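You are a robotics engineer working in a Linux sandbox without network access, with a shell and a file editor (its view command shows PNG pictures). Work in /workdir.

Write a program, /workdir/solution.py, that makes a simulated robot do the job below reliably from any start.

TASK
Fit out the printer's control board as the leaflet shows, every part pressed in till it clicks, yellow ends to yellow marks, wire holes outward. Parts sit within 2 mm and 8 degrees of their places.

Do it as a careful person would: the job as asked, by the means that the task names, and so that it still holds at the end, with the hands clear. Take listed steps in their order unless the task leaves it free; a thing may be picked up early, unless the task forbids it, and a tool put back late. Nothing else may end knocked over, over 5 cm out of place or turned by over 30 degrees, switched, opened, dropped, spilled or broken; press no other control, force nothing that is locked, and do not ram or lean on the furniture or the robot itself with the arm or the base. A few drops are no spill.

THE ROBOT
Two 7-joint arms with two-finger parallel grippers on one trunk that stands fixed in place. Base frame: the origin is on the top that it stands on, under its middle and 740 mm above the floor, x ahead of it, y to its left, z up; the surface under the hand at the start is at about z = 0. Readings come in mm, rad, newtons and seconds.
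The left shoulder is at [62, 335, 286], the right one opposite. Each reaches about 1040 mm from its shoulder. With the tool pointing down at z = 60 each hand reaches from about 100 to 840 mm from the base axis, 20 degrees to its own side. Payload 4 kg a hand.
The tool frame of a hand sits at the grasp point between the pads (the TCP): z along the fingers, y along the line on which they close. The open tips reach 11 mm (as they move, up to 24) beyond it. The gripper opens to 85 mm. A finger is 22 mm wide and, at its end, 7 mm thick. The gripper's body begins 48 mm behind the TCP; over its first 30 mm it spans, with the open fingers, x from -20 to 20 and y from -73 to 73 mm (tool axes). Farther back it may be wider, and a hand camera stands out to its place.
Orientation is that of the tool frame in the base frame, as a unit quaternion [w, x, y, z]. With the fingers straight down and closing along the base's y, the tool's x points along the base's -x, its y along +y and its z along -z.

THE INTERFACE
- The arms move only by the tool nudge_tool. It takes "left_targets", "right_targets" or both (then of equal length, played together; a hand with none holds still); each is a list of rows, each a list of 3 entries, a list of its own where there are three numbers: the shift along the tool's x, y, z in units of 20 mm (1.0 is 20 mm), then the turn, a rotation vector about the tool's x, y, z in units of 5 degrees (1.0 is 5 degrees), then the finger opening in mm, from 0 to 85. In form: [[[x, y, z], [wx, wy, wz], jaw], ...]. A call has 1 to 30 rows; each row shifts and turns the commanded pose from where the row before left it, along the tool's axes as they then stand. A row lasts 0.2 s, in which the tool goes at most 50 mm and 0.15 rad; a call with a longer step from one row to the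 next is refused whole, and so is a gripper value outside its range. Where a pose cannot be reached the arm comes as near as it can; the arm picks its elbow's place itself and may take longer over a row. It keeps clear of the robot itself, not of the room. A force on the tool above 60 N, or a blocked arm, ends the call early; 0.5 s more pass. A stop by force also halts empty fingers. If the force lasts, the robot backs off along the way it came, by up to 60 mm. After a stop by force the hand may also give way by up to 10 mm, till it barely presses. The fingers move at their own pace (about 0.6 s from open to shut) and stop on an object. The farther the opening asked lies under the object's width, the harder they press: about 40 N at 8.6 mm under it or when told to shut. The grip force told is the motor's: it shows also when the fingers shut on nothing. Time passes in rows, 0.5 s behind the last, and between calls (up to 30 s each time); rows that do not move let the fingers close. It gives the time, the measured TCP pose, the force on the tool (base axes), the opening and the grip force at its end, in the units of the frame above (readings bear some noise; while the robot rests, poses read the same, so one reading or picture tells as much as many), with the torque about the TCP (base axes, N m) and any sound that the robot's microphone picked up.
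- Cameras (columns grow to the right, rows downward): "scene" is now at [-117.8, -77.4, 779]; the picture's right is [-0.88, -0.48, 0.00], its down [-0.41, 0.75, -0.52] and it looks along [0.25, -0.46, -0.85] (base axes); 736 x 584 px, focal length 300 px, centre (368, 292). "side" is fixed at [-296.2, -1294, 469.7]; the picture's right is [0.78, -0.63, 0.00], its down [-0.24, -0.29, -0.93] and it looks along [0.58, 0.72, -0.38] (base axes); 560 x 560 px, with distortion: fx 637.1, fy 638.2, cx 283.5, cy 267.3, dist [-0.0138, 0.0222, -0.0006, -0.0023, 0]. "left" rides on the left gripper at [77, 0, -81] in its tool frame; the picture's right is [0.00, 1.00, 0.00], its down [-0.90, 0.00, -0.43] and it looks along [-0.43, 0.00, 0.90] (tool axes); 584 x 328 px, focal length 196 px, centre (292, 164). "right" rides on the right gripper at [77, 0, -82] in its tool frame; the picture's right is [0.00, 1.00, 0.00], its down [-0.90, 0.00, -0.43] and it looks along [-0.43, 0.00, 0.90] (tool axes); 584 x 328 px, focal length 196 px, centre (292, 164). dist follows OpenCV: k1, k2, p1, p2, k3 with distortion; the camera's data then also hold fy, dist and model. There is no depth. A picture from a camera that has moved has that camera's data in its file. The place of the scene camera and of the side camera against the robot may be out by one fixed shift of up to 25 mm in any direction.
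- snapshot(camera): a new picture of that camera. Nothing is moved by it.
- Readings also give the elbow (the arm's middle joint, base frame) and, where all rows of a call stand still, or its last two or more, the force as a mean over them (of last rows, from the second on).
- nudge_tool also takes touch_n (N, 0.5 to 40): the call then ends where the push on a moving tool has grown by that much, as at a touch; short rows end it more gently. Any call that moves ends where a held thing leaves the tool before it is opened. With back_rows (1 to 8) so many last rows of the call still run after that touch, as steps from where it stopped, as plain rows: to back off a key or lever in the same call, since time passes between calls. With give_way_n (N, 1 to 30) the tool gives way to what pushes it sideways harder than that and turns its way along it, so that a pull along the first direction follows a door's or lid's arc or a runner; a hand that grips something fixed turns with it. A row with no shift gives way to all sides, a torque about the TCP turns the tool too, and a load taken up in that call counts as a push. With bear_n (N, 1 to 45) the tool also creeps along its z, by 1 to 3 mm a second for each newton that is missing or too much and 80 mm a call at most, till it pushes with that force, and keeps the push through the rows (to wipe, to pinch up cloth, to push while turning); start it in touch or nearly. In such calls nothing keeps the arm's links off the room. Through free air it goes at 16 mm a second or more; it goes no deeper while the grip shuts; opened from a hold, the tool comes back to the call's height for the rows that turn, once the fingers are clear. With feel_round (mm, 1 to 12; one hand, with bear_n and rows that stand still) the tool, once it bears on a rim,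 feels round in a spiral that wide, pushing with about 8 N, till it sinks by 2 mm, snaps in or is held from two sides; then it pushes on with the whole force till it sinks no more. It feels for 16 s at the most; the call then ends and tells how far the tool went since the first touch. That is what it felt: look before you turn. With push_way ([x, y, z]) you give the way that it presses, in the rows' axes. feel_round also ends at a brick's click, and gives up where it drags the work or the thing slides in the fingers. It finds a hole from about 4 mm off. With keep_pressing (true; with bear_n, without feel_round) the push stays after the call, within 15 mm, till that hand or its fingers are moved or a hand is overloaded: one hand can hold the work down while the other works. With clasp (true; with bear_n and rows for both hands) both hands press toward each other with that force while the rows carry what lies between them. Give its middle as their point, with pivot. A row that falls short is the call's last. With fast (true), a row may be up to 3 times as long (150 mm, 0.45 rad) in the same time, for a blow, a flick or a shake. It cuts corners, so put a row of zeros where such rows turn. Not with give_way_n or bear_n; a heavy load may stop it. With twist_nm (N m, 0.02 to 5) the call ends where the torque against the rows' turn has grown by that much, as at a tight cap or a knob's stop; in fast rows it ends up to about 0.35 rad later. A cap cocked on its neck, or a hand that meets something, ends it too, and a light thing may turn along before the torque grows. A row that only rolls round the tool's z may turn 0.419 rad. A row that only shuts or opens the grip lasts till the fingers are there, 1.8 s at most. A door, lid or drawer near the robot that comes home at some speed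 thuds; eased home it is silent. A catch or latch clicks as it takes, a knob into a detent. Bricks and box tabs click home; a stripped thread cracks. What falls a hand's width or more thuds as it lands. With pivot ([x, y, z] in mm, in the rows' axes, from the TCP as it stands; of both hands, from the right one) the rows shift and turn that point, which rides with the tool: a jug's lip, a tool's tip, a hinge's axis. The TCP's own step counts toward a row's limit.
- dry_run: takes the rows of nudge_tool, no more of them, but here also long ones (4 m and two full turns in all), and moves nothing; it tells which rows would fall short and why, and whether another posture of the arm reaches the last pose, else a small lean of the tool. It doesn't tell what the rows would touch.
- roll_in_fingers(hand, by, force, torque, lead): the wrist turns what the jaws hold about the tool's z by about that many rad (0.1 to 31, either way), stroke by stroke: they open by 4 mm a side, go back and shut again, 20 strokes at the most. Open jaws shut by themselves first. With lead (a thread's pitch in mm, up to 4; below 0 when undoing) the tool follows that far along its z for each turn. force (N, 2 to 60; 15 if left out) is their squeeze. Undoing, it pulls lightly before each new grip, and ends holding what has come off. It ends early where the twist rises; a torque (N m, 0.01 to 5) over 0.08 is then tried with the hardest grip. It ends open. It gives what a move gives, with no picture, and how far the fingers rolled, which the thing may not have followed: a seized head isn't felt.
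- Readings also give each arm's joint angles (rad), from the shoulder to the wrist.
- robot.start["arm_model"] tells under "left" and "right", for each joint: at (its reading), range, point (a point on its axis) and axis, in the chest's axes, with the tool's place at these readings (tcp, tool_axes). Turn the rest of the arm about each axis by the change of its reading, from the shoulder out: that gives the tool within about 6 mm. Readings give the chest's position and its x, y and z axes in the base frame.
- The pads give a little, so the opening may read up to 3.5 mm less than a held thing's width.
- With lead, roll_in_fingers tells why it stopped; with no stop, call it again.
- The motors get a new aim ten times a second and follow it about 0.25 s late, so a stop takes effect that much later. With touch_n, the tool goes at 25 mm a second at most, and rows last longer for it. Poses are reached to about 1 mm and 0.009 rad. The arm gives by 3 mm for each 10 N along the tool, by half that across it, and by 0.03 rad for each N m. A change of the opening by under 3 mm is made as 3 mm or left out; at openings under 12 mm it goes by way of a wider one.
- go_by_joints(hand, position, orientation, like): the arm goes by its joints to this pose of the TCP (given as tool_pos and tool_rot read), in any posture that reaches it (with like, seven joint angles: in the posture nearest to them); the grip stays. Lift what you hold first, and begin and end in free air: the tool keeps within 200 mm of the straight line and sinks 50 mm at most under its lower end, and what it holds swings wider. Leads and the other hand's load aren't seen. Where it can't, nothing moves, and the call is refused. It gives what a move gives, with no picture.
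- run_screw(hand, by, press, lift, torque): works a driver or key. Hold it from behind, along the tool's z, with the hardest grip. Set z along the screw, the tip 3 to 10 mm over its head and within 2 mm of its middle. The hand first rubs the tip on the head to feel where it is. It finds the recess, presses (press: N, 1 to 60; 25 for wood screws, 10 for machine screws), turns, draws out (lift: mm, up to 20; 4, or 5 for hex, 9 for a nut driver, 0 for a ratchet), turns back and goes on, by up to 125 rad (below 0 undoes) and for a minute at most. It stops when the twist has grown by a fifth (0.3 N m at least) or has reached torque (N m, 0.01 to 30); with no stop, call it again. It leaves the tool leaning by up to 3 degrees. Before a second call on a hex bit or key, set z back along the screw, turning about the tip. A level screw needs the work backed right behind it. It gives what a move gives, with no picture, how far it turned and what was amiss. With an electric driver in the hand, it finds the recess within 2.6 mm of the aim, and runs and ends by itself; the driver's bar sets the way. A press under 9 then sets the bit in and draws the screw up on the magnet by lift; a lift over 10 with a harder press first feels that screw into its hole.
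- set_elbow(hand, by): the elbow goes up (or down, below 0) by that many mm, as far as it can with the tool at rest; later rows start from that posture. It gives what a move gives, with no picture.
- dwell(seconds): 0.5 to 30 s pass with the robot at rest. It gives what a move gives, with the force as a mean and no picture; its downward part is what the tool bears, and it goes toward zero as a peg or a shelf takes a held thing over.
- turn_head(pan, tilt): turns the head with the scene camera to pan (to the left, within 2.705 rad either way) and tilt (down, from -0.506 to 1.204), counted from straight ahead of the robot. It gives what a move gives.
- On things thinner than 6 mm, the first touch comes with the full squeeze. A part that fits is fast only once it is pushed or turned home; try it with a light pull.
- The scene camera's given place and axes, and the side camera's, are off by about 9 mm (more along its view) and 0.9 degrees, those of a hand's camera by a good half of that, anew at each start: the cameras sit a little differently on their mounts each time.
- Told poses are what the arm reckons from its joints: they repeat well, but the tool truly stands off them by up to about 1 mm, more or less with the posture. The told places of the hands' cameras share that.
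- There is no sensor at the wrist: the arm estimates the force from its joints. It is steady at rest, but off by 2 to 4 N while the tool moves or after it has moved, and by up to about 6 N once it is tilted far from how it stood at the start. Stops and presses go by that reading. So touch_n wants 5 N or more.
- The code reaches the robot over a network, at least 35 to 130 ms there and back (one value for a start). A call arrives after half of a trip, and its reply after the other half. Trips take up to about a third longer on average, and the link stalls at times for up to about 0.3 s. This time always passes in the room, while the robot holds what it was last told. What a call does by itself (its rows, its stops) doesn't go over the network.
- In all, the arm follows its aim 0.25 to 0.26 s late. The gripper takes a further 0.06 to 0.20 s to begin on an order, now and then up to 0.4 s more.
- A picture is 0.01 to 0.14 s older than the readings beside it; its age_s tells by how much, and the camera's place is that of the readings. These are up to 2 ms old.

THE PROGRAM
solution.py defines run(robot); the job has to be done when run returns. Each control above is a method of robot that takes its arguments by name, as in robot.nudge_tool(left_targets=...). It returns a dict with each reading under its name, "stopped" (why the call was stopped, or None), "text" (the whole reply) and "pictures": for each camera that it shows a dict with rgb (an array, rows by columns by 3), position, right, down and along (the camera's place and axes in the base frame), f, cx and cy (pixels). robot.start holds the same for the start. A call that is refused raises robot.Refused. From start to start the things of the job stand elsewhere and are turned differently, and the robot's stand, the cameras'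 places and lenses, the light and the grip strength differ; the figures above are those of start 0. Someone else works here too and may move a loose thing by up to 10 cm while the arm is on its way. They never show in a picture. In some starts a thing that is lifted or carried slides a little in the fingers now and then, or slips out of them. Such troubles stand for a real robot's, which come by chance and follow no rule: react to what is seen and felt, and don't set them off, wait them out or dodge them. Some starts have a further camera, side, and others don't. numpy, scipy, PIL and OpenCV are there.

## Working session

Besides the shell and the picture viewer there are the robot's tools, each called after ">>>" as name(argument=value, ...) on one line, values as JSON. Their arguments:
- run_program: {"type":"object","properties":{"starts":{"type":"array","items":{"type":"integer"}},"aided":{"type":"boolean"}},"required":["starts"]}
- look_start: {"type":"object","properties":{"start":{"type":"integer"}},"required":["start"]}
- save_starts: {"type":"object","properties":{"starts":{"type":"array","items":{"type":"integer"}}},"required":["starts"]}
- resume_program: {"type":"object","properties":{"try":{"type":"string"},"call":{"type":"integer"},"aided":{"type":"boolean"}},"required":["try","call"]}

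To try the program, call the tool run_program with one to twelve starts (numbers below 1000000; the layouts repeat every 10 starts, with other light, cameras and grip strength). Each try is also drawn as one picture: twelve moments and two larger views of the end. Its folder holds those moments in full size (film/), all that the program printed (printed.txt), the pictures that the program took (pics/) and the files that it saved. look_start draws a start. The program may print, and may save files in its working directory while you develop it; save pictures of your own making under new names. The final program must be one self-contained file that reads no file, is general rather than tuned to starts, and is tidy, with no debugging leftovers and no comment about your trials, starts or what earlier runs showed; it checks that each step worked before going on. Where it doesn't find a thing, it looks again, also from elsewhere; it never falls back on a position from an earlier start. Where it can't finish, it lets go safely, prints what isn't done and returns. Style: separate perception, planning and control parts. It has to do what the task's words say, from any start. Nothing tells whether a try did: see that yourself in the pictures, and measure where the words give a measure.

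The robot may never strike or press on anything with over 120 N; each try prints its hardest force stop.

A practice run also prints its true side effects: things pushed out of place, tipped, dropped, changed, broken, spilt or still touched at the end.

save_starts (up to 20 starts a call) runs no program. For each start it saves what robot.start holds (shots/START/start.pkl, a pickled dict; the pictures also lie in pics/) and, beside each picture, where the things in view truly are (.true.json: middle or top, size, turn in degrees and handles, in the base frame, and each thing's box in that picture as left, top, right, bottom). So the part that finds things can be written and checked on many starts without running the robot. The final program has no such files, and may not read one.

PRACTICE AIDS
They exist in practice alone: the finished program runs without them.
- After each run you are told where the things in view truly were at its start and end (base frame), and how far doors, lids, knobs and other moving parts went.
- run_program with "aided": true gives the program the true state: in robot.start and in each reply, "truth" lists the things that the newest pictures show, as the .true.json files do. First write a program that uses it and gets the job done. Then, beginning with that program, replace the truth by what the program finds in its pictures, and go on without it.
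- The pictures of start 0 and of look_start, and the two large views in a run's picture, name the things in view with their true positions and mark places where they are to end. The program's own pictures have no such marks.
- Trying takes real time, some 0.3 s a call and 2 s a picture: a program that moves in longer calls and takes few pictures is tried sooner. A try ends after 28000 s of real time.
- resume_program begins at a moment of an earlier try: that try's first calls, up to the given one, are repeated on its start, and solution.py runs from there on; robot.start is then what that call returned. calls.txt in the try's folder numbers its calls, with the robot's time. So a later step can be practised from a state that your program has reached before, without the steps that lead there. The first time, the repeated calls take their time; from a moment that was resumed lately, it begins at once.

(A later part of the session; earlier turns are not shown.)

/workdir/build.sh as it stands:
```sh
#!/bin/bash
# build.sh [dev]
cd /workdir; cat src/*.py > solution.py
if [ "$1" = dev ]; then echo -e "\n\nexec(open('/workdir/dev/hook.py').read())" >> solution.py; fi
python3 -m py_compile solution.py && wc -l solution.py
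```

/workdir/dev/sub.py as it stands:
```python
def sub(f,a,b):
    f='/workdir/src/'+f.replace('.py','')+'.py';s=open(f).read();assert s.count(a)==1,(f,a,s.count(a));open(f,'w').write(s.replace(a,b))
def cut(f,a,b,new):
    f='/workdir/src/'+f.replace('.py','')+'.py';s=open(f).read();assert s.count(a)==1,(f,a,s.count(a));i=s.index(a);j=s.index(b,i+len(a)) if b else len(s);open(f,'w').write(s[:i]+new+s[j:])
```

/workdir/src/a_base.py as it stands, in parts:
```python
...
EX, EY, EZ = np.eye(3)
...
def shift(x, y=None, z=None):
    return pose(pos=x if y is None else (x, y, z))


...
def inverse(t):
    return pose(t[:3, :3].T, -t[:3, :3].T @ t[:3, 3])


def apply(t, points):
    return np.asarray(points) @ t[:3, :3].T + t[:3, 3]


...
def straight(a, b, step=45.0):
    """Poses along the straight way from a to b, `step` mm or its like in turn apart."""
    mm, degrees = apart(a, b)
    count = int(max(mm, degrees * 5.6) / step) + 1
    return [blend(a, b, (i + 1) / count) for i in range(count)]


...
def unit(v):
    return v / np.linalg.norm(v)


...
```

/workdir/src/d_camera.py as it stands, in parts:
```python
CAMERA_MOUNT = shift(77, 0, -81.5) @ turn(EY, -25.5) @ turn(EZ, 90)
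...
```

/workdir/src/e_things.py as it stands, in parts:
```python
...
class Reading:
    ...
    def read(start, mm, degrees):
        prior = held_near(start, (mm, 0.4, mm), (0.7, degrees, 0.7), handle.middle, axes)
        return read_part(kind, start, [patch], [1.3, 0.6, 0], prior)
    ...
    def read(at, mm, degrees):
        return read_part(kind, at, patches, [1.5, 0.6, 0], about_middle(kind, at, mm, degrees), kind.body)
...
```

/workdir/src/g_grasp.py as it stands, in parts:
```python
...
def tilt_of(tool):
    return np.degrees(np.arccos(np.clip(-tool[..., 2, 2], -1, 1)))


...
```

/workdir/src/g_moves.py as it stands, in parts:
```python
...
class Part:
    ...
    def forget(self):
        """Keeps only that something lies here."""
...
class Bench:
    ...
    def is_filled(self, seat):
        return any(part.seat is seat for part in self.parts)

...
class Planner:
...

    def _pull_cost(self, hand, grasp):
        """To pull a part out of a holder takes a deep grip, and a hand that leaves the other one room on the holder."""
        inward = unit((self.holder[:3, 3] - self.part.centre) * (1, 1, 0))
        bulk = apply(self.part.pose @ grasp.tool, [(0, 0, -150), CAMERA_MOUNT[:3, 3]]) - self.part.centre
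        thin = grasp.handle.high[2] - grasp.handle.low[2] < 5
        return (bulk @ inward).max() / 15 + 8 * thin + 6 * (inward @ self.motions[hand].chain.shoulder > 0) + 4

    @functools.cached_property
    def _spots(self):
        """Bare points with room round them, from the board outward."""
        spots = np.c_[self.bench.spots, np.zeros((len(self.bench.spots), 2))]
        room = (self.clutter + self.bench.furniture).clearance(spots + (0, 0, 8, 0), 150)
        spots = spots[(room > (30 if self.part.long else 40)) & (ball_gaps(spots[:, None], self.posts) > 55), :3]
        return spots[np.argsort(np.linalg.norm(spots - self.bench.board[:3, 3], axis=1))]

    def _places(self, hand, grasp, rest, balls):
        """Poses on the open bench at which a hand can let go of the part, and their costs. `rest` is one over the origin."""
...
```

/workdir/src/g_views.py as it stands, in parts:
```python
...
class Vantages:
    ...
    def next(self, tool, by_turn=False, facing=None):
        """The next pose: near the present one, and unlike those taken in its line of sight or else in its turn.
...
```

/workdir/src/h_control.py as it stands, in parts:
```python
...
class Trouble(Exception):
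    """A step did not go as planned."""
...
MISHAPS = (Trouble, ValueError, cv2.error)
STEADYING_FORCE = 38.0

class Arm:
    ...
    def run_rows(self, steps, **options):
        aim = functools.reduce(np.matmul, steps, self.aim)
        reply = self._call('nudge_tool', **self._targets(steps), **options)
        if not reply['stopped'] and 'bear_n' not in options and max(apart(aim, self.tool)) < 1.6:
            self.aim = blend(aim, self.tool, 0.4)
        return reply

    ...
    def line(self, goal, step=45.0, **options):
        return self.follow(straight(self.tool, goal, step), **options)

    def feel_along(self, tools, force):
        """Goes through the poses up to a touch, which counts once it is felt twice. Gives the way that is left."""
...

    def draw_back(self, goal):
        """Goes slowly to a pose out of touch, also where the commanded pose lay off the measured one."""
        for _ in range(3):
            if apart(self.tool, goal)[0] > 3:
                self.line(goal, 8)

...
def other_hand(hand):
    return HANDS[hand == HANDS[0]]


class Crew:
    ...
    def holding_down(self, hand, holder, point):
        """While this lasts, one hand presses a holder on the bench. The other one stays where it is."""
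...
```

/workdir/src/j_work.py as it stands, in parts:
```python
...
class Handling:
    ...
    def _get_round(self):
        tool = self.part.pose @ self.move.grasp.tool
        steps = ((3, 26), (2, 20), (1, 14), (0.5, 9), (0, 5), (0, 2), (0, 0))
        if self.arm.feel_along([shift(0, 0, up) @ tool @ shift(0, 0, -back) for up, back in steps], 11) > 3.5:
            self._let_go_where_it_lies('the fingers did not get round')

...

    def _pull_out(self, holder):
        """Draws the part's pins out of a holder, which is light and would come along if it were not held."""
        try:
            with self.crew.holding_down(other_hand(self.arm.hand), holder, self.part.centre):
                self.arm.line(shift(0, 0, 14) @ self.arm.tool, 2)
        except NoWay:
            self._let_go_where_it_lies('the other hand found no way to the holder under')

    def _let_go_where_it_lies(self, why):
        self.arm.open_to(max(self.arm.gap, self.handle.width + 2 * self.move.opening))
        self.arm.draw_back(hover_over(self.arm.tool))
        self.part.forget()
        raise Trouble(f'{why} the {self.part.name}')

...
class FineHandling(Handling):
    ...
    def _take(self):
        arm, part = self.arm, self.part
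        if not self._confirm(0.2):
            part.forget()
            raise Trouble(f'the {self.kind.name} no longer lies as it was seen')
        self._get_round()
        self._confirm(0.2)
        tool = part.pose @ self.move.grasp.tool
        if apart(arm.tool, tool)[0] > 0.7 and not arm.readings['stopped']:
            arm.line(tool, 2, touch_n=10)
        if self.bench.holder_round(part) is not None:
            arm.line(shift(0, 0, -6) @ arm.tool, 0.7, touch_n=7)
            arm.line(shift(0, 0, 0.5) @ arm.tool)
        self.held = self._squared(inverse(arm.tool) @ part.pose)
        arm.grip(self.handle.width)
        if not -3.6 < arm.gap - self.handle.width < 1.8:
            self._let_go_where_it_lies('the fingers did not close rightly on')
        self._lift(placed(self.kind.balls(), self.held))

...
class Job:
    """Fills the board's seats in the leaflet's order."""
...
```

```bash
cd /workdir && cat src/b_things.py && cat dev/hook.py
```

```text
def pin_rows(y, length=6.0):
    boxes = []
    for side in (-y, y):
        boxes += [Box('black', 0, side, 20.2, 2.4, 0, 2.5)]
        boxes += [Box('pins', (i - 3.5) * 2.54, side, 0.64, 0.64, -length, 0) for i in range(8)]
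    return boxes


def driver_shape(colour):
    return Shape([Box('purple', 0, 0, 20.2, 15.2, 2.5, 4.1), Box(colour, 2, 0, 12.9, 11, 4.1, 16),
                  Box('yellow', -7.7, 0, 4.2, 10, 4.1, 6.3)] + pin_rows(6.35))


def radio_shape():
    return Shape([Box('navy', 0, 0, 25.7, 24.2, 2.5, 4.2), Box('metal', 2.3, 0, 17, 16, 4.2, 10.2, bevel=0.4),
                  Box('yellow', -10.6, 0, 4.4, 11.8, 4.2, 6.3)] + pin_rows(11))


def fuse_shape(colour):
    boxes = [Box(colour, 0, 0, 18.5, 4.3, 0, 11, bevel=0.3), Box(colour, 0, 0, 19, 5.6, 11, 13, bevel=0.3, group='cap')]
    for side in (-1, 1):
        boxes += [Box('metal', side * 4.6, 0, 5.2, 0.7, -6.5, 0, taper=(1, 0, 1)),
                  Box('any', 0, side * 2.155, 8, 0.01, 3, 8.5, face=2 + (side > 0))]
    return Shape(boxes)


def relay_shape():
    boxes = [Box('white', 0, 0, 19, 15.6, 0, 16, bevel=0.8)]
    for side in (-1, 1):
        boxes += [Box('metal', side * 6, 0, 0.8, 6, -6, 0, taper=(0, 1, 1)),
                  Box('print', 0, side * 7.805, 12.2, 0.01, 7.9, 10.1, face=2 + (side > 0))]
    return Shape(boxes)


def terminal_shape(colour, poles):
    width = 5.08 * poles
    boxes = [Box(colour, 0, 0, 13.6, width + 2.1, 0, 14, bevel=0.7),
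             Box(colour, 0, 0, 6.7, width - 2, -8, 0, taper=(0.9, 0.9, 1.5), group='tongue')]
    for y in (np.arange(poles) - (poles - 1) / 2) * 5.08:
        boxes += [mark('any', 0, y, 3.6, 3.6, 14), Box('hole', -6.805, y, 0.01, 3.2, 2.9, 7.7, face=0)]
    return Shape(boxes)


def bridge_shape():
    boxes = [Box('orange', 0, 0, 32, 176.4, 28.2, 31.1, bevel=0.4)]
    for side in (-1, 1):
        boxes += [Box('orange', 0, side * 82.2, 32, 12, 0, 28.2, group=f'leg{side}'),
                  Box('black', 0, side * 40, 30, 30, 31.1, 39, group=f'fan{side}'), mark('any', 0, side * 40, 26, 26, 39)]
    return Shape(boxes)


def board_shape():
    boxes = [Box('pcb', 0.2, 0, 123.5, 191.4, -1.6, 0), Box('any', -6.4, 0, 19, 19, 0, 1), mark('any', 8, 0, 6, 32, 0)]
    for y in (-60, -30, 0, 30, 60):
        boxes += [Box('black', 35.6, y, 23.2, 17.9, 0, 8.5, group=f'driver{y}'), mark('yellow', 21.5, y, 4.3, 16.1, 0, str(y)),
                  mark('any', 16.5, y, 3.6, 18, 0), mark('any', 52, y, 7, 10, 0), Box('any', 55, y - 15, 7, 7, 0, 7)]
        boxes += [mark('hole', 35.9, y + side, 18.5, 0.95, 8.5) for side in (-6.35, 6.35)]
    boxes += [Box('black', -4.1, -70, 23.8, 26.9, 0, 8.5, group='radio'), mark('yellow', -18.5, -70, 4.3, 16, 0)]
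    boxes += [mark('hole', -4.1, -70 + side, 18.6, 0.95, 8.5) for side in (-11, 11)]
    boxes += [Box('black', -6, -30, 21.9, 17.9, 0, 8, group='relay'), mark('any', -20.5, -30, 5, 18, 0)]
    boxes += [mark('hole', -6 + side, -30, 0.95, 6.2, 8) for side in (-6, 6)]
    for y, colour in ((30, 'yellow'), (54, 'blue'), (78, 'red')):
        boxes += [Box('black', -4.1, y, 21.6, 9, 0, 8.9, group=colour), mark(colour, -20.2, y, 6.5, 15.1, 0, 'label'),
                  mark('any', -20.2, y, 3, 10, 0.01)]
        boxes += [mark('hole', -4.1 + side, y, 5.3, 0.9, 8.9) for side in (-4.6, 4.6)]
    for y, colour, width in ((-62, 'green', 13.3), (-22, 'green', 13.3), (22, 'orange', 23.4), (66, 'orange', 23.4)):
        boxes += [Box(colour, -48, y, 12, width, 0, 10, group=str(y)), mark('hole', -48, y, 7.05, width - 5.1, 10, str(y)),
                  mark('any', -58, y, 4, 22, 0)]
    for side in (-1, 1):
        boxes += [Box('black', 35.9, side * 84.1, 11.6, 6.5, 0, 9, group=f'post{side}')]
        boxes += [Box('any', x, side * 91, 6, 6, 0, 2) for x in (-58, 58)]
    return Shape(boxes)


BOARD = board_shape()
PLATE = Shape([Box('black', 0, 0, 150, 220, -25.6, -17.6)]
              + [Box('gold', x, y, 7, 7, -17.6, -1.6) for x in (-58, 58) for y in (-91, 91)])
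HOLDER = Shape([Box('pink', 0, 0, 96, 180, 0, 13), mark('any', 0, 0, 80, 166, 13)])


@dataclass(eq=False)
class Handle:
    """A block of a part that the fingers can close on, along one of the part's axes."""
    axis: int
    low: tuple
    high: tuple

    def __post_init__(self):
        self.middle = (np.array(self.low) + self.high) / 2
        self.width = self.high[self.axis] - self.low[self.axis]


def handles(axes, half_x, half_y, z0, z1, x=0.0, y=0.0):
    return [Handle('xyz'.index(a), (x - half_x, y - half_y, z0), (x + half_x, y + half_y, z1)) for a in axes]


@dataclass(eq=False)
class Kind:
    """A sort of part. Its frame is that of its seat on the board; `travel` is how far it goes into it."""
    name: str
    shape: Shape
    colour: str
    handles: list
    travel: float
    reversible: bool = False

    def __post_init__(self):
        shape = self.shape
        self.body = Shape([box for box in shape.boxes if box.z1 > 0])
        self.middle, self.pale = shape.outline.mean(0), self.colour == 'white'
        volumes = np.prod(shape.high - shape.low, axis=1)
        self.weight_at = volumes @ (shape.low + shape.high) / 2 / volumes.sum()
        points = np.vstack([corners if hull is None else hull for corners, hull, volume
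                            in zip(shape.corners, shape.hulls, volumes) if volume > 1.5])
        self.hull = points[ConvexHull(points).vertices]
        self.rests, self.steady_rests = [], []
        for down in np.unique(ConvexHull(self.hull).equations[:, :3].round(3), axis=0):
            rest = self.set_down(pose(Rotation.align_vectors([-EZ], [down])[0].as_matrix()))
            steadiness = self._tipping_angle(rest)
            if steadiness > 6 and all(rest[2, :3] @ other[2, :3] < 0.996 for other in self.rests):
                self.rests.append(rest)
                self.steady_rests += [rest] * (steadiness > 20)

    def _tipping_angle(self, rest):
        points, weight = apply(rest, self.hull), apply(rest, self.weight_at)
        foot = cv2.convexHull(points[points[:, 2] < 0.1, :2].astype(np.float32))
        return float(np.degrees(np.arctan2(cv2.pointPolygonTest(foot, weight[:2].tolist(), True), weight[2])))

    def set_down(self, at):
        """The pose moved so that the part's middle is over the origin and it touches z = 0."""
        at = pose(at[:3, :3])
        x, y, _ = apply(at, self.middle)
        return shift(-x, -y, -apply(at, self.hull)[:, 2].min()) @ at

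    def balls(self):
        """The part as a few balls, in its own frame."""
        half = self.shape.outline[-1] - self.middle
        count = int(np.ceil(half[1] / 16))
        ys = (2 * np.arange(count) + 1 - count) * half[1] / count
        return np.array([(*(self.middle + y * EY), np.linalg.norm(half / (1, count, 1))) for y in ys])


def driver_kind(name, colour):
    return Kind(name, driver_shape(colour), colour, handles('xy', 6.45, 5.5, 4.1, 16, x=2) + handles('xy', 10.1, 7.6, 0, 4.1), 6)


def fuse_kind(name, colour):
    return Kind(name, fuse_shape(colour), colour, handles('x', 9.4, 2.15, 0, 13) + handles('y', 9.25, 2.5, 0, 13), 6.5, True)


def terminal_kind(name, colour, poles):
    return Kind(name, terminal_shape(colour, poles), colour, handles('xy', 6.8, 2.54 * poles + 1.05, 0, 14), 8)


STEPPER = driver_kind('stepper driver', 'navy')
EXTRUDER = driver_kind('extruder driver', 'gold')
FUSE_20, FUSE_15, FUSE_10 = fuse_kind('20 A fuse', 'yellow'), fuse_kind('15 A fuse', 'blue'), fuse_kind('10 A fuse', 'red')
RELAY = Kind('relay', relay_shape(), 'white', handles('xy', 9.5, 7.8, 0, 16), 6, True)
RADIO = Kind('radio module', radio_shape(), 'navy', handles('xy', 8.5, 8, 4.2, 10.2, x=2.3) + handles('xy', 12.85, 12.2, 0, 4.2), 6)
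NARROW = terminal_kind('narrow terminal block', 'green', 2)
WIDE = terminal_kind('wide terminal block', 'orange', 4)
BRIDGE = Kind('fan bridge', bridge_shape(), 'orange',
              handles('x', 16, 14, 28.2, 31.1) + handles('y', 16, 6, 0, 28, y=82.2) + handles('y', 16, 6, 0, 28, y=-82.2), 9, True)
TERMINALS = (NARROW, WIDE)
KINDS = (STEPPER, EXTRUDER, FUSE_20, FUSE_15, FUSE_10, RELAY, RADIO, NARROW, WIDE, BRIDGE)


@dataclass(eq=False)
class Seat:
    """A place on the board, and the step of the leaflet that fills it."""
    step: int
    label: str
    kind: Kind
    place: tuple

    @property
    def pose(self):
        return shift(self.place)


@functools.lru_cache(maxsize=8)
def board_with(seats):
    """The board's shape with the parts of these seats in them."""
    return Shape(BOARD.boxes + [replace(box, x=box.x + x, y=box.y + y, z0=box.z0 + z, z1=box.z1 + z, group=box.group + seat.label)
                                for seat in seats for x, y, z in [seat.place] for box in seat.kind.body.boxes])


def leaflet_seats():
    seats = [Seat(2, label, STEPPER, (35.9, y, 8.5)) for label, y in (('X', 60), ('Y', 30), ('Z1', 0), ('Z2', -30))]
    seats += [Seat(2, 'E', EXTRUDER, (35.9, -60, 8.5))]
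    seats += [Seat(3, label, kind, (-4.1, y, 8.9))
              for label, kind, y in (('20A', FUSE_20, 30), ('15A', FUSE_15, 54), ('10A', FUSE_10, 78))]
    seats += [Seat(4, 'RELAY', RELAY, (-6, -30, 8)), Seat(5, 'RADIO', RADIO, (-4.1, -70, 8.5))]
    seats += [Seat(6, label, kind, (-48, y, 10))
              for label, kind, y in (('FAN', NARROW, -62), ('HOT END', NARROW, -22), ('BED', WIDE, 22), ('POWER', WIDE, 66))]
    return seats + [Seat(7, 'FANS', BRIDGE, (35.9, 0, 0))]
import time,sys,traceback,builtins,resource
exec(open('/workdir/dev/store.py').read())
np.set_printoptions(precision=1,suppress=True,linewidth=200)
_F=open('log.txt','w');_T0=time.time();_S={'v':0,'d':0,'calls':0,'truth':None,'t':0}
DEG=np.r_[1,1,1,57.3,57.3,57.3]
def L(*a): builtins.print(*a,file=_F,flush=True)
def print(*a):
    L('!!!',*a);_S['n']=_S.get('n',0)+1
    if str(a[0]).startswith(('Not fit','All parts','Stopped','real','Traceback')) or 'Error' in str(a[0]): builtins.print(*[str(x)[-400:] for x in a],flush=True)
def D(name,o):
    _S['d']+=1;n=f'd{_S["d"]:03d}_{name}';dump(n+'.pkl',o);return n
def _vn(v):
    e=_RGB.get(id(v.rgb));return e[0] if e else -1
def _who():
    f=sys._getframe(2);o=[]
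    while f and len(o)<2:
        n=f.f_code.co_name
        if n not in('g','look','_look','run_rows','follow','line','_call','w','_go_by_joints','_travel','go','_go'): o.append(n)
        f=f.f_back
    return '<'.join(o)
def _truth(p):
    if not _S['truth']: return ''
    t=min(_S['truth'],key=lambda t:np.linalg.norm(np.array(t['centre'])-p));return f"TRUE {t['name']} d{np.array(t['centre'])-p} yaw{t.get('yaw')} tilt{t.get('tilt')}"
class _Robot:
    def __init__(s,r): s.r=r;s.start=r.start;s.Refused=r.Refused
    def __getattr__(s,name):
        def g(**kw):
            _S['calls']+=1
            try: r=getattr(s.r,name)(**kw)
            except s.r.Refused as e: L('    REFUSED',name,str(e)[:200]);raise
            if name=='dry_run': 'short' in r['text'] and L('    DRY',r['text'][:110]);return r
            if name=='snapshot': _S['truth']=r.get('truth');_S['pic']=r['pictures'][kw['camera']]['rgb'];return r
            h=kw.get('hand') or ('left' if 'left_targets' in kw else 'right');rows=kw.get(h+'_targets',[]);_S['t']=r['t']
            opt={k:v for k,v in kw.items() if k in('touch_n','bear_n','feel_round')}
            odd={k:v for k,v in r.items() if k not in('pictures','text','truth','t','stopped','stops so far') and not k.startswith(('left','right','chest','head'))}
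            L(f'    #{_S["calls"]} {r["t"]:.0f} {name[:2]}{len(rows) or ""} {h[0]}',np.array(r[h+'_tool_pos']),'F',np.array(r[h+'_wrist_force']),'g',r[h+'_finger_gap'],opt or '',r['stopped'] or '',odd or '',_who())
            return r
        return g
def wrap(owner,name,after):
    f=owner[name] if isinstance(owner,dict) else getattr(owner,name)
    def w(*a,**k):
        t=time.process_time();r=f(*a,**k);after(r,time.process_time()-t,*a,**k);return r
    if isinstance(owner,dict): owner[name]=w
    else: setattr(owner,name,w)
def _look(v,t,arm,balls):
    _S['v']+=1;_RGB[id(v.rgb)]=(_S['v'],weakref.ref(v.rgb));tag=_who()
    pickle.dump({**v.__dict__,'rgb':cv2.imencode('.png',_S['pic'])[1],'grey':arm.camera.grey,'free':np.packbits(v.free>0),'truth':_S['truth'],'tag':tag},open(f'v{_S["v"]:03d}.pkl','wb'))
    L(f'   view {_S["v"]} {tag}')
wrap(Arm,'look',_look)
G=globals()
wrap(G,'calibrate',lambda r,t,*a:L('  CAL',D('cal',(a,r)),untwist(inverse(CAMERA_MOUNT)@r[0])*DEG,'board',untwist(r[1])*DEG,r[2],f'{t:.1f}s'))
def _rec(R,t,blobs,kinds,levels,leaning,scenery):
    c=apply(R[0].pose,R[0].kind.middle)
    L('  REC',D('rec',((blobs,kinds,levels,leaning,scenery),R)),[_vn(b.view) for b in blobs],'lean'*leaning,c,'up',R[0].pose[2,:3],[(r.kind.name[:8],round(float(r.explained),2),round(r.cost)) for r in R],f'{t:.1f}s',_truth(c))
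wrap(G,'recognise',_rec)
def _con(r,t,kind,at,v,scenery):
    c=apply(r.pose,kind.middle);L('  CONF',D('conf',((kind,at,v,scenery),r)),_vn(v),c-apply(at,kind.middle),f'{apart(at,r.pose)[1]:.1f}deg expl {r.explained:.2f}',_truth(c))
wrap(G,'confirm',_con)
def _hand(r,t,kind,handle,held,v):
    d=np.r_[apply(r.pose,kind.middle)-apply(held,kind.middle),untwist(r.pose@inverse(held))[3:]]*DEG
    L('  HAND',D('hand',((kind,handle,held,v),r)),_vn(v),d,f'expl {r.explained:.2f} {t:.1f}s',_truth(apply(v.tool@held,kind.middle)))
wrap(G,'read_in_hand',_hand)
def _seat(r,t,kind,goal,V,scenery):
    p,O=r;L('  SEAT',D('seat',((kind,goal,V,scenery),r)),kind.name[:8],[_vn(v) for v in V],f'expl {p.explained:.2f}',[(*np.round(apart(goal@shift(kind.middle),o.pose@shift(kind.middle)),1).tolist(),round(float(o.cost/p.cost),2)) for o in O],f'{t:.1f}s',_truth(apply(goal,kind.middle)))
wrap(G,'read_in_seat',_seat)
wrap(G,'hole_evidence',lambda r,t,k,at,v:L('   HOLES',_vn(v),round(r,2)))
wrap(G,'locate_board',lambda r,t,s,b,v,p:L('  BOARD',_vn(v),untwist(inverse(b@shift(p))@r@shift(p))*DEG,f'{t:.1f}s'))
def _mv(m,t,P):
    n=D('plan',(P.bench,P.motions,P.hand_costs,P.part,P.seat,m))
    if m is None: return L(' MOVE none',n,P.kind.name,P.part.centre,f'{t:.1f}s')
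    L(' MOVE',n,P.seat.label,P.kind.name,P.part.centre,m.hand,f'h{P.kind.handles.index(m.grasp.handle)} tilt {tilt_of(m.start@m.grasp.tool):.0f}>{tilt_of(m.end@m.grasp.tool):.0f} cost {m.cost:.1f}',np.array(m.grasp.margins),'SEAT' if m.seat else m.end[:2,3],f'{t:.1f}s','pad',apply(inverse(m.grasp.tool),m.grasp.handle.middle))
wrap(MovePlanner,'next_move',_mv);wrap(MovePlanner,'move_aside',_mv)
def _plan(r,t,m,tool,q,goal):
    if r is None: L('  NOWAY',D('way',(m,tool,q,goal)),f'{t:.1f}s')
wrap(Motion,'plan',_plan)
def _sur(r,t,s):
    L(' SURVEY',D('sur',(s.bench,s.top)),[h[:2,3] for h in s.bench.holders])
    for p in s.bench.parts: k=max(p.likeness,key=p.likeness.get);L('     ',p.centre,p.size,k.name,round(p.likeness[k],2))
wrap(Scout,'survey',_sur)
wrap(Scout,'lose',lambda r,t,s,p:L('  LOST',p.centre))
_press=Arm.press
def press(s,*a,**k):
    t0=s.tool;r=_press(s,*a,**k);L('  PRESS',s.tool[:3,3]-t0[:3,3],f'{apart(t0,s.tool)[1]:.1f}deg',r.get('heard'),r['stopped']);return r
Arm.press=press
if os.path.exists('/workdir/dev/extra.py'): exec(open('/workdir/dev/extra.py').read())
_run=run
def run(robot):
    try: _run(_Robot(robot))
    except Exception: print(traceback.format_exc()[-900:])
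    print(f'real {_S.get("n",1)-1} troubles {time.time()-_T0:.0f}s cpu {time.process_time():.0f}s sim {_S["t"]:.0f}s views {_S["v"]} calls {_S["calls"]} mem {resource.getrusage(0).ru_maxrss//1024}')

_cy=Crew._carry
def _c(s,hand,goal):
    t=time.process_time();a=s.arms[hand];t0=a.tool;ok=_cy(s,hand,goal);L('    CARRY',ok,f'{apart(t0,goal)[0]:.0f}mm {apart(t0,goal)[1]:.0f}deg {time.process_time()-t:.1f}s',a.joints.round(1).tolist());return ok
Crew._carry=_c
```

```bash
cd /workdir && ls runs | tail -5 && ls runs/026* && W=170 dev/lg 26.39 1 400 | tail -90
```

```text
025_start39
025_start9
026_start19
026_start39
026_start9
runs/026_start19:
calls.txt
d001_cal.pkl
d002_cal.pkl
d003_sur.pkl
d004_rec.pkl
d005_rec.pkl
d006_rec.pkl
d007_rec.pkl
d008_rec.pkl
d009_rec.pkl
d010_plan.pkl
d011_cal.pkl
d012_cal.pkl
d013_conf.pkl
d014_conf.pkl
film
film.png
log.txt
pics
printed.txt
solution.py
v001.pkl
v002.pkl
v003.pkl
v004.pkl
v005.pkl
v006.pkl
v007.pkl
v008.pkl
v009.pkl
v010.pkl
v011.pkl
v012.pkl
v013.pkl
v014.pkl
v015.pkl
v016.pkl
v017.pkl
v018.pkl
v019.pkl
v020.pkl
v021.pkl
v022.pkl
v023.pkl
v024.pkl
v025.pkl
v026.pkl
v027.pkl
v028.pkl
v029.pkl
v030.pkl
v031.pkl
v032.pkl
v033.pkl
v034.pkl
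v035.pkl
v036.pkl
v037.pkl

runs/026_start39:
calls.txt
d001_cal.pkl
d002_cal.pkl
d003_sur.pkl
d004_rec.pkl
d005_rec.pkl
d006_rec.pkl
d007_rec.pkl
d008_plan.pkl
d009_cal.pkl
d010_cal.pkl
d011_conf.pkl
d012_conf.pkl
film
film.png
log.txt
pics
printed.txt
solution.py
v001.pkl
v002.pkl
v003.pkl
v004.pkl
v005.pkl
v006.pkl
v007.pkl
v008.pkl
v009.pkl
v010.pkl
v011.pkl
v012.pkl
v013.pkl
v014.pkl
v015.pkl
v016.pkl
v017.pkl
v018.pkl
v019.pkl
v020.pkl
v021.pkl
v022.pkl
v023.pkl
v024.pkl
v025.pkl
v026.pkl
v027.pkl
v028.pkl
v029.pkl
v030.pkl
v031.pkl
v032.pkl
v033.pkl
v034.pkl
v035.pkl
v036.pkl
v037.pkl

runs/026_start9:
calls.txt
d001_cal.pkl
d002_cal.pkl
d003_sur.pkl
d004_rec.pkl
d005_rec.pkl
d006_rec.pkl
d007_plan.pkl
d008_cal.pkl
d009_cal.pkl
d010_conf.pkl
film
film.png
log.txt
pics
printed.txt
solution.py
v001.pkl
v002.pkl
v003.pkl
v004.pkl
v005.pkl
v006.pkl
v007.pkl
v008.pkl
v009.pkl
v010.pkl
v011.pkl
v012.pkl
v013.pkl
v014.pkl
v015.pkl
v016.pkl
v017.pkl
v018.pkl
v019.pkl
v020.pkl
v021.pkl
v022.pkl
v023.pkl
v024.pkl
v025.pkl
v026.pkl
v027.pkl
 CAL d010_cal [1.9 -3.9 2. -0.3 -0.3 0.] board [245.3 -180. 25.6 0. 0.1 0.1] 0.8 7.9s
 #110 313 nu1 l [197.5 -98.4 113.6] F [0.2 1.2 1.6] g 37.5 _reach
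 #111 316 go l [379.7 -260.3 216.7] F [-2.1 1.5 4.3] g 37.5 _g<swing
 #112 319 go l [242.9 -346.6 115.] F [0.6 -0.2 0.9] g 37.5 _g<swing
 #113 320 nu1 l [242.3 -348.7 77.5] F [-0.2 0.4 2.2] g 37.5 _reach
 #114 321 nu1 l [243.3 -344.6 72.4] F [-0.1 1.2 0.9] g 37.5 _reach
 #115 322 nu1 l [242.2 -347.1 75.] F [0.2 2.4 -0.9] g 37.5 _reach
 view 29 _confirm<_take
 CONF d011_conf 29 [0.4 0.3 -0.] 0.5deg expl 0.67 
 #117 324 nu7 l [242.8 -349.2 38.6] F [-1.5 1.1 4.4] g 37.5 t11 feel_along<_get_round
 view 30 _confirm<_take
 CONF d012_conf 30 [0.2 0.2 -0.] 0.1deg expl 0.51 
 #119 325 nu2 l [243.7 -348.5 39.4] F [-1.3 1. 3.7] g 37.5 t10 _take
 #120 328 nu9 l [243.8 -349.2 35.8] F [-0.9 2.1 5.3] g 37.5 t7 _take
 #121 328 nu1 l [243.8 -349.2 35.8] F [-0.9 2.1 5.4] g 37.5 _take
 #122 330 nu3 l [242.9 -350. 37.1] F [-3.1 3.1 6.5] g 26.0 grip<_take
held [0.5 0. 22. 125.1 -125.1 -4.7]
 #124 338 go r [233.7 -456.6 110.] F [2.1 0.9 -1.2] g 0.0 _g<swing
 #125 339 nu2 r [231.7 -428.4 57.9] F [3.2 0.9 0.1] g 0.0 holding_down<__enter__
 #126 341 nu7 r [232.1 -428.9 34.] F [2.2 -0.2 -0.1] g 0.0 t10 holding_down<__enter__
 #127 342 nu4 r [232.6 -429.6 31.4] F [3.3 1.5 44.5] g 0.0 {'bear_n': 45.0} press<press
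 PRESS [0.5 -0.7 -2.6] 2.0deg None None
 view 31 _po<_lift
 #129 344 nu3 l [242.8 -350.1 37.1] F [0.7 0.9 1.9] g 26.0 step<_po
 helper [232.6 -429.7 31.4] [3.3 1.1 47.4] M [-0.2 -0.3 -0.] [-0.1 -0.1 0. 0. 0. 0.]
 #130 345 nu3 l [242.5 -350.1 37.2] F [4.6 -1.8 -1.8] g 26.0 step<_po
 helper [232.6 -429.6 31.3] [3.3 1.2 47.1] M [-0.3 -0.4 -0.] [-0.1 -0.4 -0.1 -0.3 0. -0.1]
 #131 346 nu3 l [241.3 -349.6 37.5] F [9.7 -7. -7.8] g 26.0 step<_po
 helper [232.2 -429.4 31.3] [4.1 3.1 47.1] M [-0.3 -0.5 0.1] [0.4 -1.6 -0.4 -0.9 -0.1 -0.2]
 view 32 step<_po
 #133 348 nu3 l [238.2 -348.7 38.] F [14.3 -7.6 -9.7] g 26.0 step<_po
 helper [230.5 -428.4 31.1] [-0.1 3.6 47.] M [-0. -0.3 0.2] [1.2 -4.7 -1. -0.3 0.3 -0.5]
 #134 349 nu3 l [235.3 -348. 38.7] F [16.8 -5. -10.] g 26.0 step<_po
 helper [229. -428.1 31.2] [-4.1 3.4 45.1] M [0.1 -0.4 0.4] [1.8 -7.6 -1.7 0.3 0.3 -0.2]
 #135 350 nu3 l [233.2 -347.6 39.3] F [18.5 -1.9 -10.4] g 26.0 step<_po
 helper [228.3 -427.8 31.2] [-5.1 3.5 44.7] M [0.3 -0.2 0.4] [2.2 -9.7 -2.4 -0.3 0.2 -0.3]
 view 33 step<_po
 #137 351 nu3 l [231.4 -347.8 39.9] F [20.6 2.6 -10.3] g 26.0 step<_po
 helper [227.8 -427.8 31.2] [-6.6 3.1 44.4] M [0.2 -0.2 0.5] [1.9 -11.5 -2.9 -0.3 0.6 -0.3]
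 #138 353 nu3 l [229.6 -347.6 40.5] F [22.7 7.1 -9.5] g 26.0 step<_po
 helper [227.1 -428.1 31.3] [-8.2 2.5 44.2] M [0.1 -0.2 0.5] [2. -13.3 -3.5 -0.3 0.2 0.]
 #139 354 nu3 l [228.1 -347.8 40.9] F [21.6 5.6 -10.3] g 26.0 step<_po
 helper [226.7 -428.3 31.3] [-9.4 2. 44.] M [0.1 -0.1 0.5] [1.8 -14.8 -3.9 -0.2 0.2 0.2]
 #140 355 nu3 l [208.5 -356.5 60.] F [-0.3 0.7 1.1] g 26.0 step<_po
 helper [226.8 -428.5 31.2] [-9.2 1.5 43.9] M [0. -0. 0.1] [-8.4 -34.4 -22.3 1.7 -1.3 1.6]
 view 34 step<_po
 #142 356 nu3 l [230. -348.3 49.3] F [0.6 0.8 1.5] g 26.0 step<_po
 helper [227.3 -428.6 31.2] [-7.8 1.2 44.5] M [-0.1 0.2 0.1] [0.7 -12.9 -12.3 -0.3 0.3 -0.2]
 #143 358 nu3 l [229.5 -348.1 52.6] F [0.9 1.7 0.3] g 26.0 step<_po
 helper [227.9 -428.6 31.2] [-6.8 1.4 45.] M [-0.2 0.1 0.1] [0.6 -13.4 -15.6 -0.3 0.3 -0.2]
 view 35 step<_po
 #145 359 nu3 l [229.4 -347.5 55.5] F [-0.9 0.2 1.7] g 26.0 step<_po
 helper [228.3 -428.7 31.2] [-5.9 1.6 45.3] M [0.1 -0.2 0.] [1. -13.5 -18.5 -0.3 0.3 -0.2]
 view 36 _po<_lift
 #148 362 nu4 l [229.6 -347.4 81.1] F [-1.3 1.2 -0.4] g 38.1 draw_back<_po
 view 37 _po<_lift
 #150 363 nu4 r [233.4 -432.1 39.1] F [3. 0. -0.4] g 0.0 draw_back<holding_down
 #151 364 nu3 r [233.9 -428.8 57.6] F [2.2 0.6 -2.6] g 0.0 draw_back<holding_down
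 #153 368 go r [169.6 -739.6 380.7] F [0.7 0.1 -0.6] g 0.0 _g<swing
 #156 371 go l [322.6 -367.6 263.4] F [0.4 1.5 3.4] g 38.1 _g<swing
 #157 373 go l [626.4 -86.4 396.9] F [-2. -0.3 3.5] g 38.1 _g<swing
 #158 376 go l [695.5 302.1 514.7] F [-0.5 -1.1 4.3] g 38.1 _g<swing
 #159 379 go l [493.9 649.9 441.2] F [0.6 0.8 3.9] g 38.1 _g<swing
 #160 381 go l [169.2 739.6 379.5] F [0.6 1.9 0.5] g 38.1 _g<swing
!!! Not fitted: E (extruder driver), Z2 (stepper driver), Z1 (stepper driver), Y (stepper driver), X (stepper driver), 20A (20 A fuse), 15A (15 A fuse), 10A (10 A fuse), 
!!! Traceback (most recent call last):
 File "<string>", line 88, in run
 File "solution.py", line 3387, in run
 job.work()
 ~~~~~~~~^^
 File "solution.py", line 3302, in work
 self._next_move(seat)
 ~~~~~~~~~~~~~~~^^^^^^
 File "<string>", line 18, in _n
 File "solution.py", line 3333, in _next_move
 (Handling if move.rough else FineHandling)(self.crew, self.scout, part, move).carry_out()
 ~~~~~~~~~~~~~~~~~~~~~~~~~~~~~~~~~~~~~~~~~~~~~~~~~~~~~~~~~~~~~~~~~~~~~~~~~~~~~~~~~~~~~~~^^
 File "solution.py", line 3048, in carry_out
 self._take()
 ~~~~~~~~~~^^
 File "solution.py", line 3175, in _take
 self._lift(placed(self.kind.balls(), self.held))
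 ~~~~~~~~~~^^^^^^^^^^^^^^^^^^^^^^^^^^^^^^^^^^^^^^
 File "solution.py", line 3084, in _lift
 self._pull_out(holder)
 ~~~~~~~~~~~~~~^^^^^^^^
 File "<string>", line 55, in _po
<run_path>.Done

!!! real 1 troubles 272s cpu 56s sim 383s views 37 calls 162 mem 294
```

```bash
cd /workdir; cat dev/load.py; cat dev/vi.py; cat dev/sub.py
```

```text
import os
os.environ["OMP_NUM_THREADS"]=os.environ["OPENBLAS_NUM_THREADS"]="1"
"""executes the src files in one namespace (development)"""
import glob,pickle,os,time
def _load(g,upto='z'):
    for f in sorted(glob.glob('/workdir/src/*.py')):
        if os.path.basename(f)[0]<=upto: exec(compile(open(f).read(),f,'exec'),g)
_load(globals())
np.set_printoptions(precision=2,suppress=True,linewidth=170)
_a=np.radians(25.5)
NOM=pose(np.array([[0,1,0],[-np.cos(_a),0,-np.sin(_a)],[-np.sin(_a),0,np.cos(_a)]]).T,(77,0,-81.5))
def shots(run,tags=None):
    D=[pickle.load(open(f,'rb')) for f in sorted(glob.glob(f'/workdir/runs/{run}*/shot*.pkl'))]
    return [d for d in D if tags is None or d['tag'] in tags.split(',')]
def told(d):
    u,_,v=np.linalg.svd(np.c_[d['right'],d['down'],d['along']]); return pose(u@v,d['position'])
def mkview(d,corr=np.eye(4),blur=.6,grey=None):
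    rgb=d['rgb'].astype('f')
    if grey is None:
        hsv=cv2.cvtColor(d['rgb'],cv2.COLOR_RGB2HSV)[:190]; m=(hsv[...,1]<45)&(hsv[...,2]>60)&(hsv[...,2]<170)
        grey=np.median(rgb[:190][m],0)
    free=np.ones(rgb.shape[:2],'f');free[190:]=0
    T=told(d)
    return View(rgb/np.float32(grey),T@corr,d['f'],np.array([d['cx']-.5,d['cy']-.5]),blur,T@inverse(NOM),d['state'][d['hand']+'_finger_gap'],d['hand'],free)
def show(cs,out,scale=4,cols=2,size=None):
    ims=[]
    for c in cs:
        im=np.hstack([c.image,c.drawn,1+c.left*c.trust[...,None]*1.5]);s=scale if size is None else size/c.image.shape[0]
        ims.append(cv2.resize((np.clip(im/2.2,0,1)**.8*255).astype('u1')[...,::-1],None,fx=s,fy=s,interpolation=cv2.INTER_CUBIC))
    tile(ims,out,cols)
def tile(ims,out,cols):
    h=max(i.shape[0] for i in ims);w=max(i.shape[1] for i in ims);rows=(len(ims)+cols-1)//cols
    M=np.zeros((rows*h,cols*w,3),np.uint8)
    for k,i in enumerate(ims): M[k//cols*h:k//cols*h+i.shape[0],k%cols*w:k%cols*w+i.shape[1]]=i
    cv2.imwrite('/workdir/pics/'+out,M)
exec(open('/workdir/dev/store.py').read())
DEG=np.r_[1,1,1,57.3,57.3,57.3]
def pic(v): return (np.clip(v.rgb/2.2,0,1)**.8*255).astype('u1')[...,::-1]
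def rundir(r): 
    a=str(r).split('.');return glob.glob(f'/workdir/runs/{int(a[0]):03d}_start'+(a[1] if a[1:] else '*'))[0]
def dd(r,n): return undump(glob.glob(f"{rundir(r)}/d{int(n):03d}_*.pkl")[0])
# vi.py run[.start] idx,idx,... cols scale [x0 y0 x1 y1]
from load import *
import sys
run,idx,cols,sc=sys.argv[1:5];c=list(map(int,sys.argv[5:9]));ims=[]
for i in idx.split(','):
    v=getview(rundir(run),int(i));im=pic(v)
    if c: im=im[c[1]:c[3],c[0]:c[2]]
    im=cv2.resize(im,None,fx=float(sc),fy=float(sc),interpolation=cv2.INTER_CUBIC);cv2.putText(im,f'{i} {v.tag[:14]}',(3,14),0,.45,(0,255,255),1);ims.append(im)
tile(ims,'m.png',int(cols))
def sub(f,a,b):
    f='/workdir/src/'+f.replace('.py','')+'.py';s=open(f).read();assert s.count(a)==1,(f,a,s.count(a));open(f,'w').write(s.replace(a,b))
def cut(f,a,b,new):
    f='/workdir/src/'+f.replace('.py','')+'.py';s=open(f).read();assert s.count(a)==1,(f,a,s.count(a));i=s.index(a);j=s.index(b,i+len(a)) if b else len(s);open(f,'w').write(s[:i]+new+s[j:])
```

```bash
cd /workdir && cat > /tmp/e.py <<'EOF'
exec(open('/workdir/dev/sub.py').read())
cut('g_moves','    def _pull_cost(self, hand, grasp):','    @functools.cached_property\n    def _spots','''    def _pull_cost(self, hand, grasp):
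        """A part is pulled out of a holder upright, by the ends of its base, with room left for the other hand on the holder."""
        tool, inward = self.part.pose @ grasp.tool, unit((self.holder[:3, 3] - self.part.centre) * (1, 1, 0))
        bulk = apply(tool, [(0, 0, -150), CAMERA_MOUNT[:3, 3]]) - self.part.centre
        by_base = grasp.handle.axis == 0 and grasp.handle.low[2] == 0
        across = inward @ self.motions[hand].chain.shoulder > 0
        return 4 + (bulk @ inward).max() / 15 + tilt_of(tool) / 3 + 30 * (not by_base) + 6 * across

''')
sub('h_control','STEADYING_FORCE = 38.0','STEADYING_FORCE = 45.0')
sub('h_control','''    def draw_back(self, goal):''','''    def work_loose(self, way):
        """Slides what the fingers hold along a level way under a light pull, then pulls harder. Tells whether it came up."""
        start, asked = self.tool[:3, 3], np.zeros(3)
        for _ in range(18):
            moved, pull = self.tool[:3, 3] - start, -self.force
            if moved[2] > 9 or self.gap < self.held_gap - 3 or max(pull @ way, pull[2]) > 30:
                break
            sliding = moved @ way < 13
            step = 4.5 * way * sliding + 3 * EZ * (pull[2] < 9 or not sliding)
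            asked += step
            self.run_rows([shift(step @ self.tool[:3, :3]), np.eye(4), np.eye(4)])
        if moved[2] > 9 and pull[2] < 7:
            return self.gap > self.held_gap - 3
        self.line(shift((moved - asked) * (1, 1, 0) - asked * EZ) @ self.tool, 8)
        return False

    def draw_back(self, goal):''')
cut('j_work','    def _pull_out(self, holder):','    def _let_go_where_it_lies','''    def _pull_out(self, holder):
        """Draws the part's pins out of a holder, which is light and would come along if it were not held."""
        toward_middle = -np.sign(apply(inverse(holder), self.part.centre)[0]) * holder[:3, 0]
        loose = False
        with contextlib.suppress(NoWay), self.crew.holding_down(other_hand(self.arm.hand), holder, self.part.centre):
            loose = self.arm.work_loose(toward_middle)
        if not loose:
            self._let_go_where_it_lies('the holder did not give up')

''')
sub('j_work','''        self.part.forget()
        raise Trouble(f'{why} the {self.part.name}')''','''        trouble = Trouble(f'{why} the {self.part.name}')
        self.part.forget()
        raise trouble''')
sub('j_work','''        if self.arm.feel_along([shift(0, 0, up) @ tool @ shift(0, 0, -back) for up, back in steps], 11) > 3.5:
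            self._let_go_where_it_lies('the fingers did not get round')''','''        left = self.arm.feel_along([shift(0, 0, up) @ tool @ shift(0, 0, -back) for up, back in steps], 11)
        if left > 3.5 and not self.arm.readings['stopped']:
            left = self.arm.feel_along(straight(self.arm.tool, tool, 2), 11)
        if left > 3.5:
            self._let_go_where_it_lies('the fingers did not get round')''')
sub('j_work','arm.line(shift(0, 0, -6) @ arm.tool, 0.7, touch_n=7)','arm.line(shift(0, 0, -4) @ tool, 0.7, touch_n=7)')
EOF
python3 /tmp/e.py && grep -n "def tilt_of" -A4 src/*.py && cp dev/extra_base.py dev/extra.py && cat >> dev/extra.py <<'EOF'

# ---- experiment: radio only
_ns0=Job._next_seat
def _ns(s): return next((x for x in s.spent if x.label=='RADIO' and not s.bench.is_filled(x) and s.spent[x]<10),None)
Job._next_seat=_ns
EOF
./build.sh dev
```

```text
src/g_grasp.py:99:def tilt_of(tool):
src/g_grasp.py-100-    return np.degrees(np.arccos(np.clip(-tool[..., 2, 2], -1, 1)))
src/g_grasp.py-101-
src/g_grasp.py-102-
src/g_grasp.py-103-def grasps(kind, ends, seating=False):
3416 solution.py
```

```bash
cd /workdir && cat > /tmp/e.py <<'EOF'
exec(open('/workdir/dev/sub.py').read())
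cut('h_control','    def work_loose(self, way):','    def draw_back(self, goal):','''    def work_loose(self, way):
        """Slides what the fingers hold along a level way under a light pull, then pulls harder. Tells whether it came up."""
        start, asked = self.tool[:3, 3], np.zeros(3)
        for _ in range(18):
            moved, pull = self.tool[:3, 3] - start, -self.force
            if self.gap < self.held_gap - 3:
                return False
            if moved[2] > 9 and pull[2] < 7:
                return True
            if max(pull @ way, pull[2]) > 30:
                break
            sliding = moved @ way < 13
            step = 4.5 * way * sliding + 3 * EZ * (pull[2] < 9 or not sliding)
            asked += step
            self.run_rows([shift(step @ self.tool[:3, :3]), np.eye(4), np.eye(4)])
        self.line(shift(moved * (1, 1, 0) - asked) @ self.tool, 8)
        return False

''')
EOF
python3 /tmp/e.py && ./build.sh dev
```

```text
3418 solution.py
```

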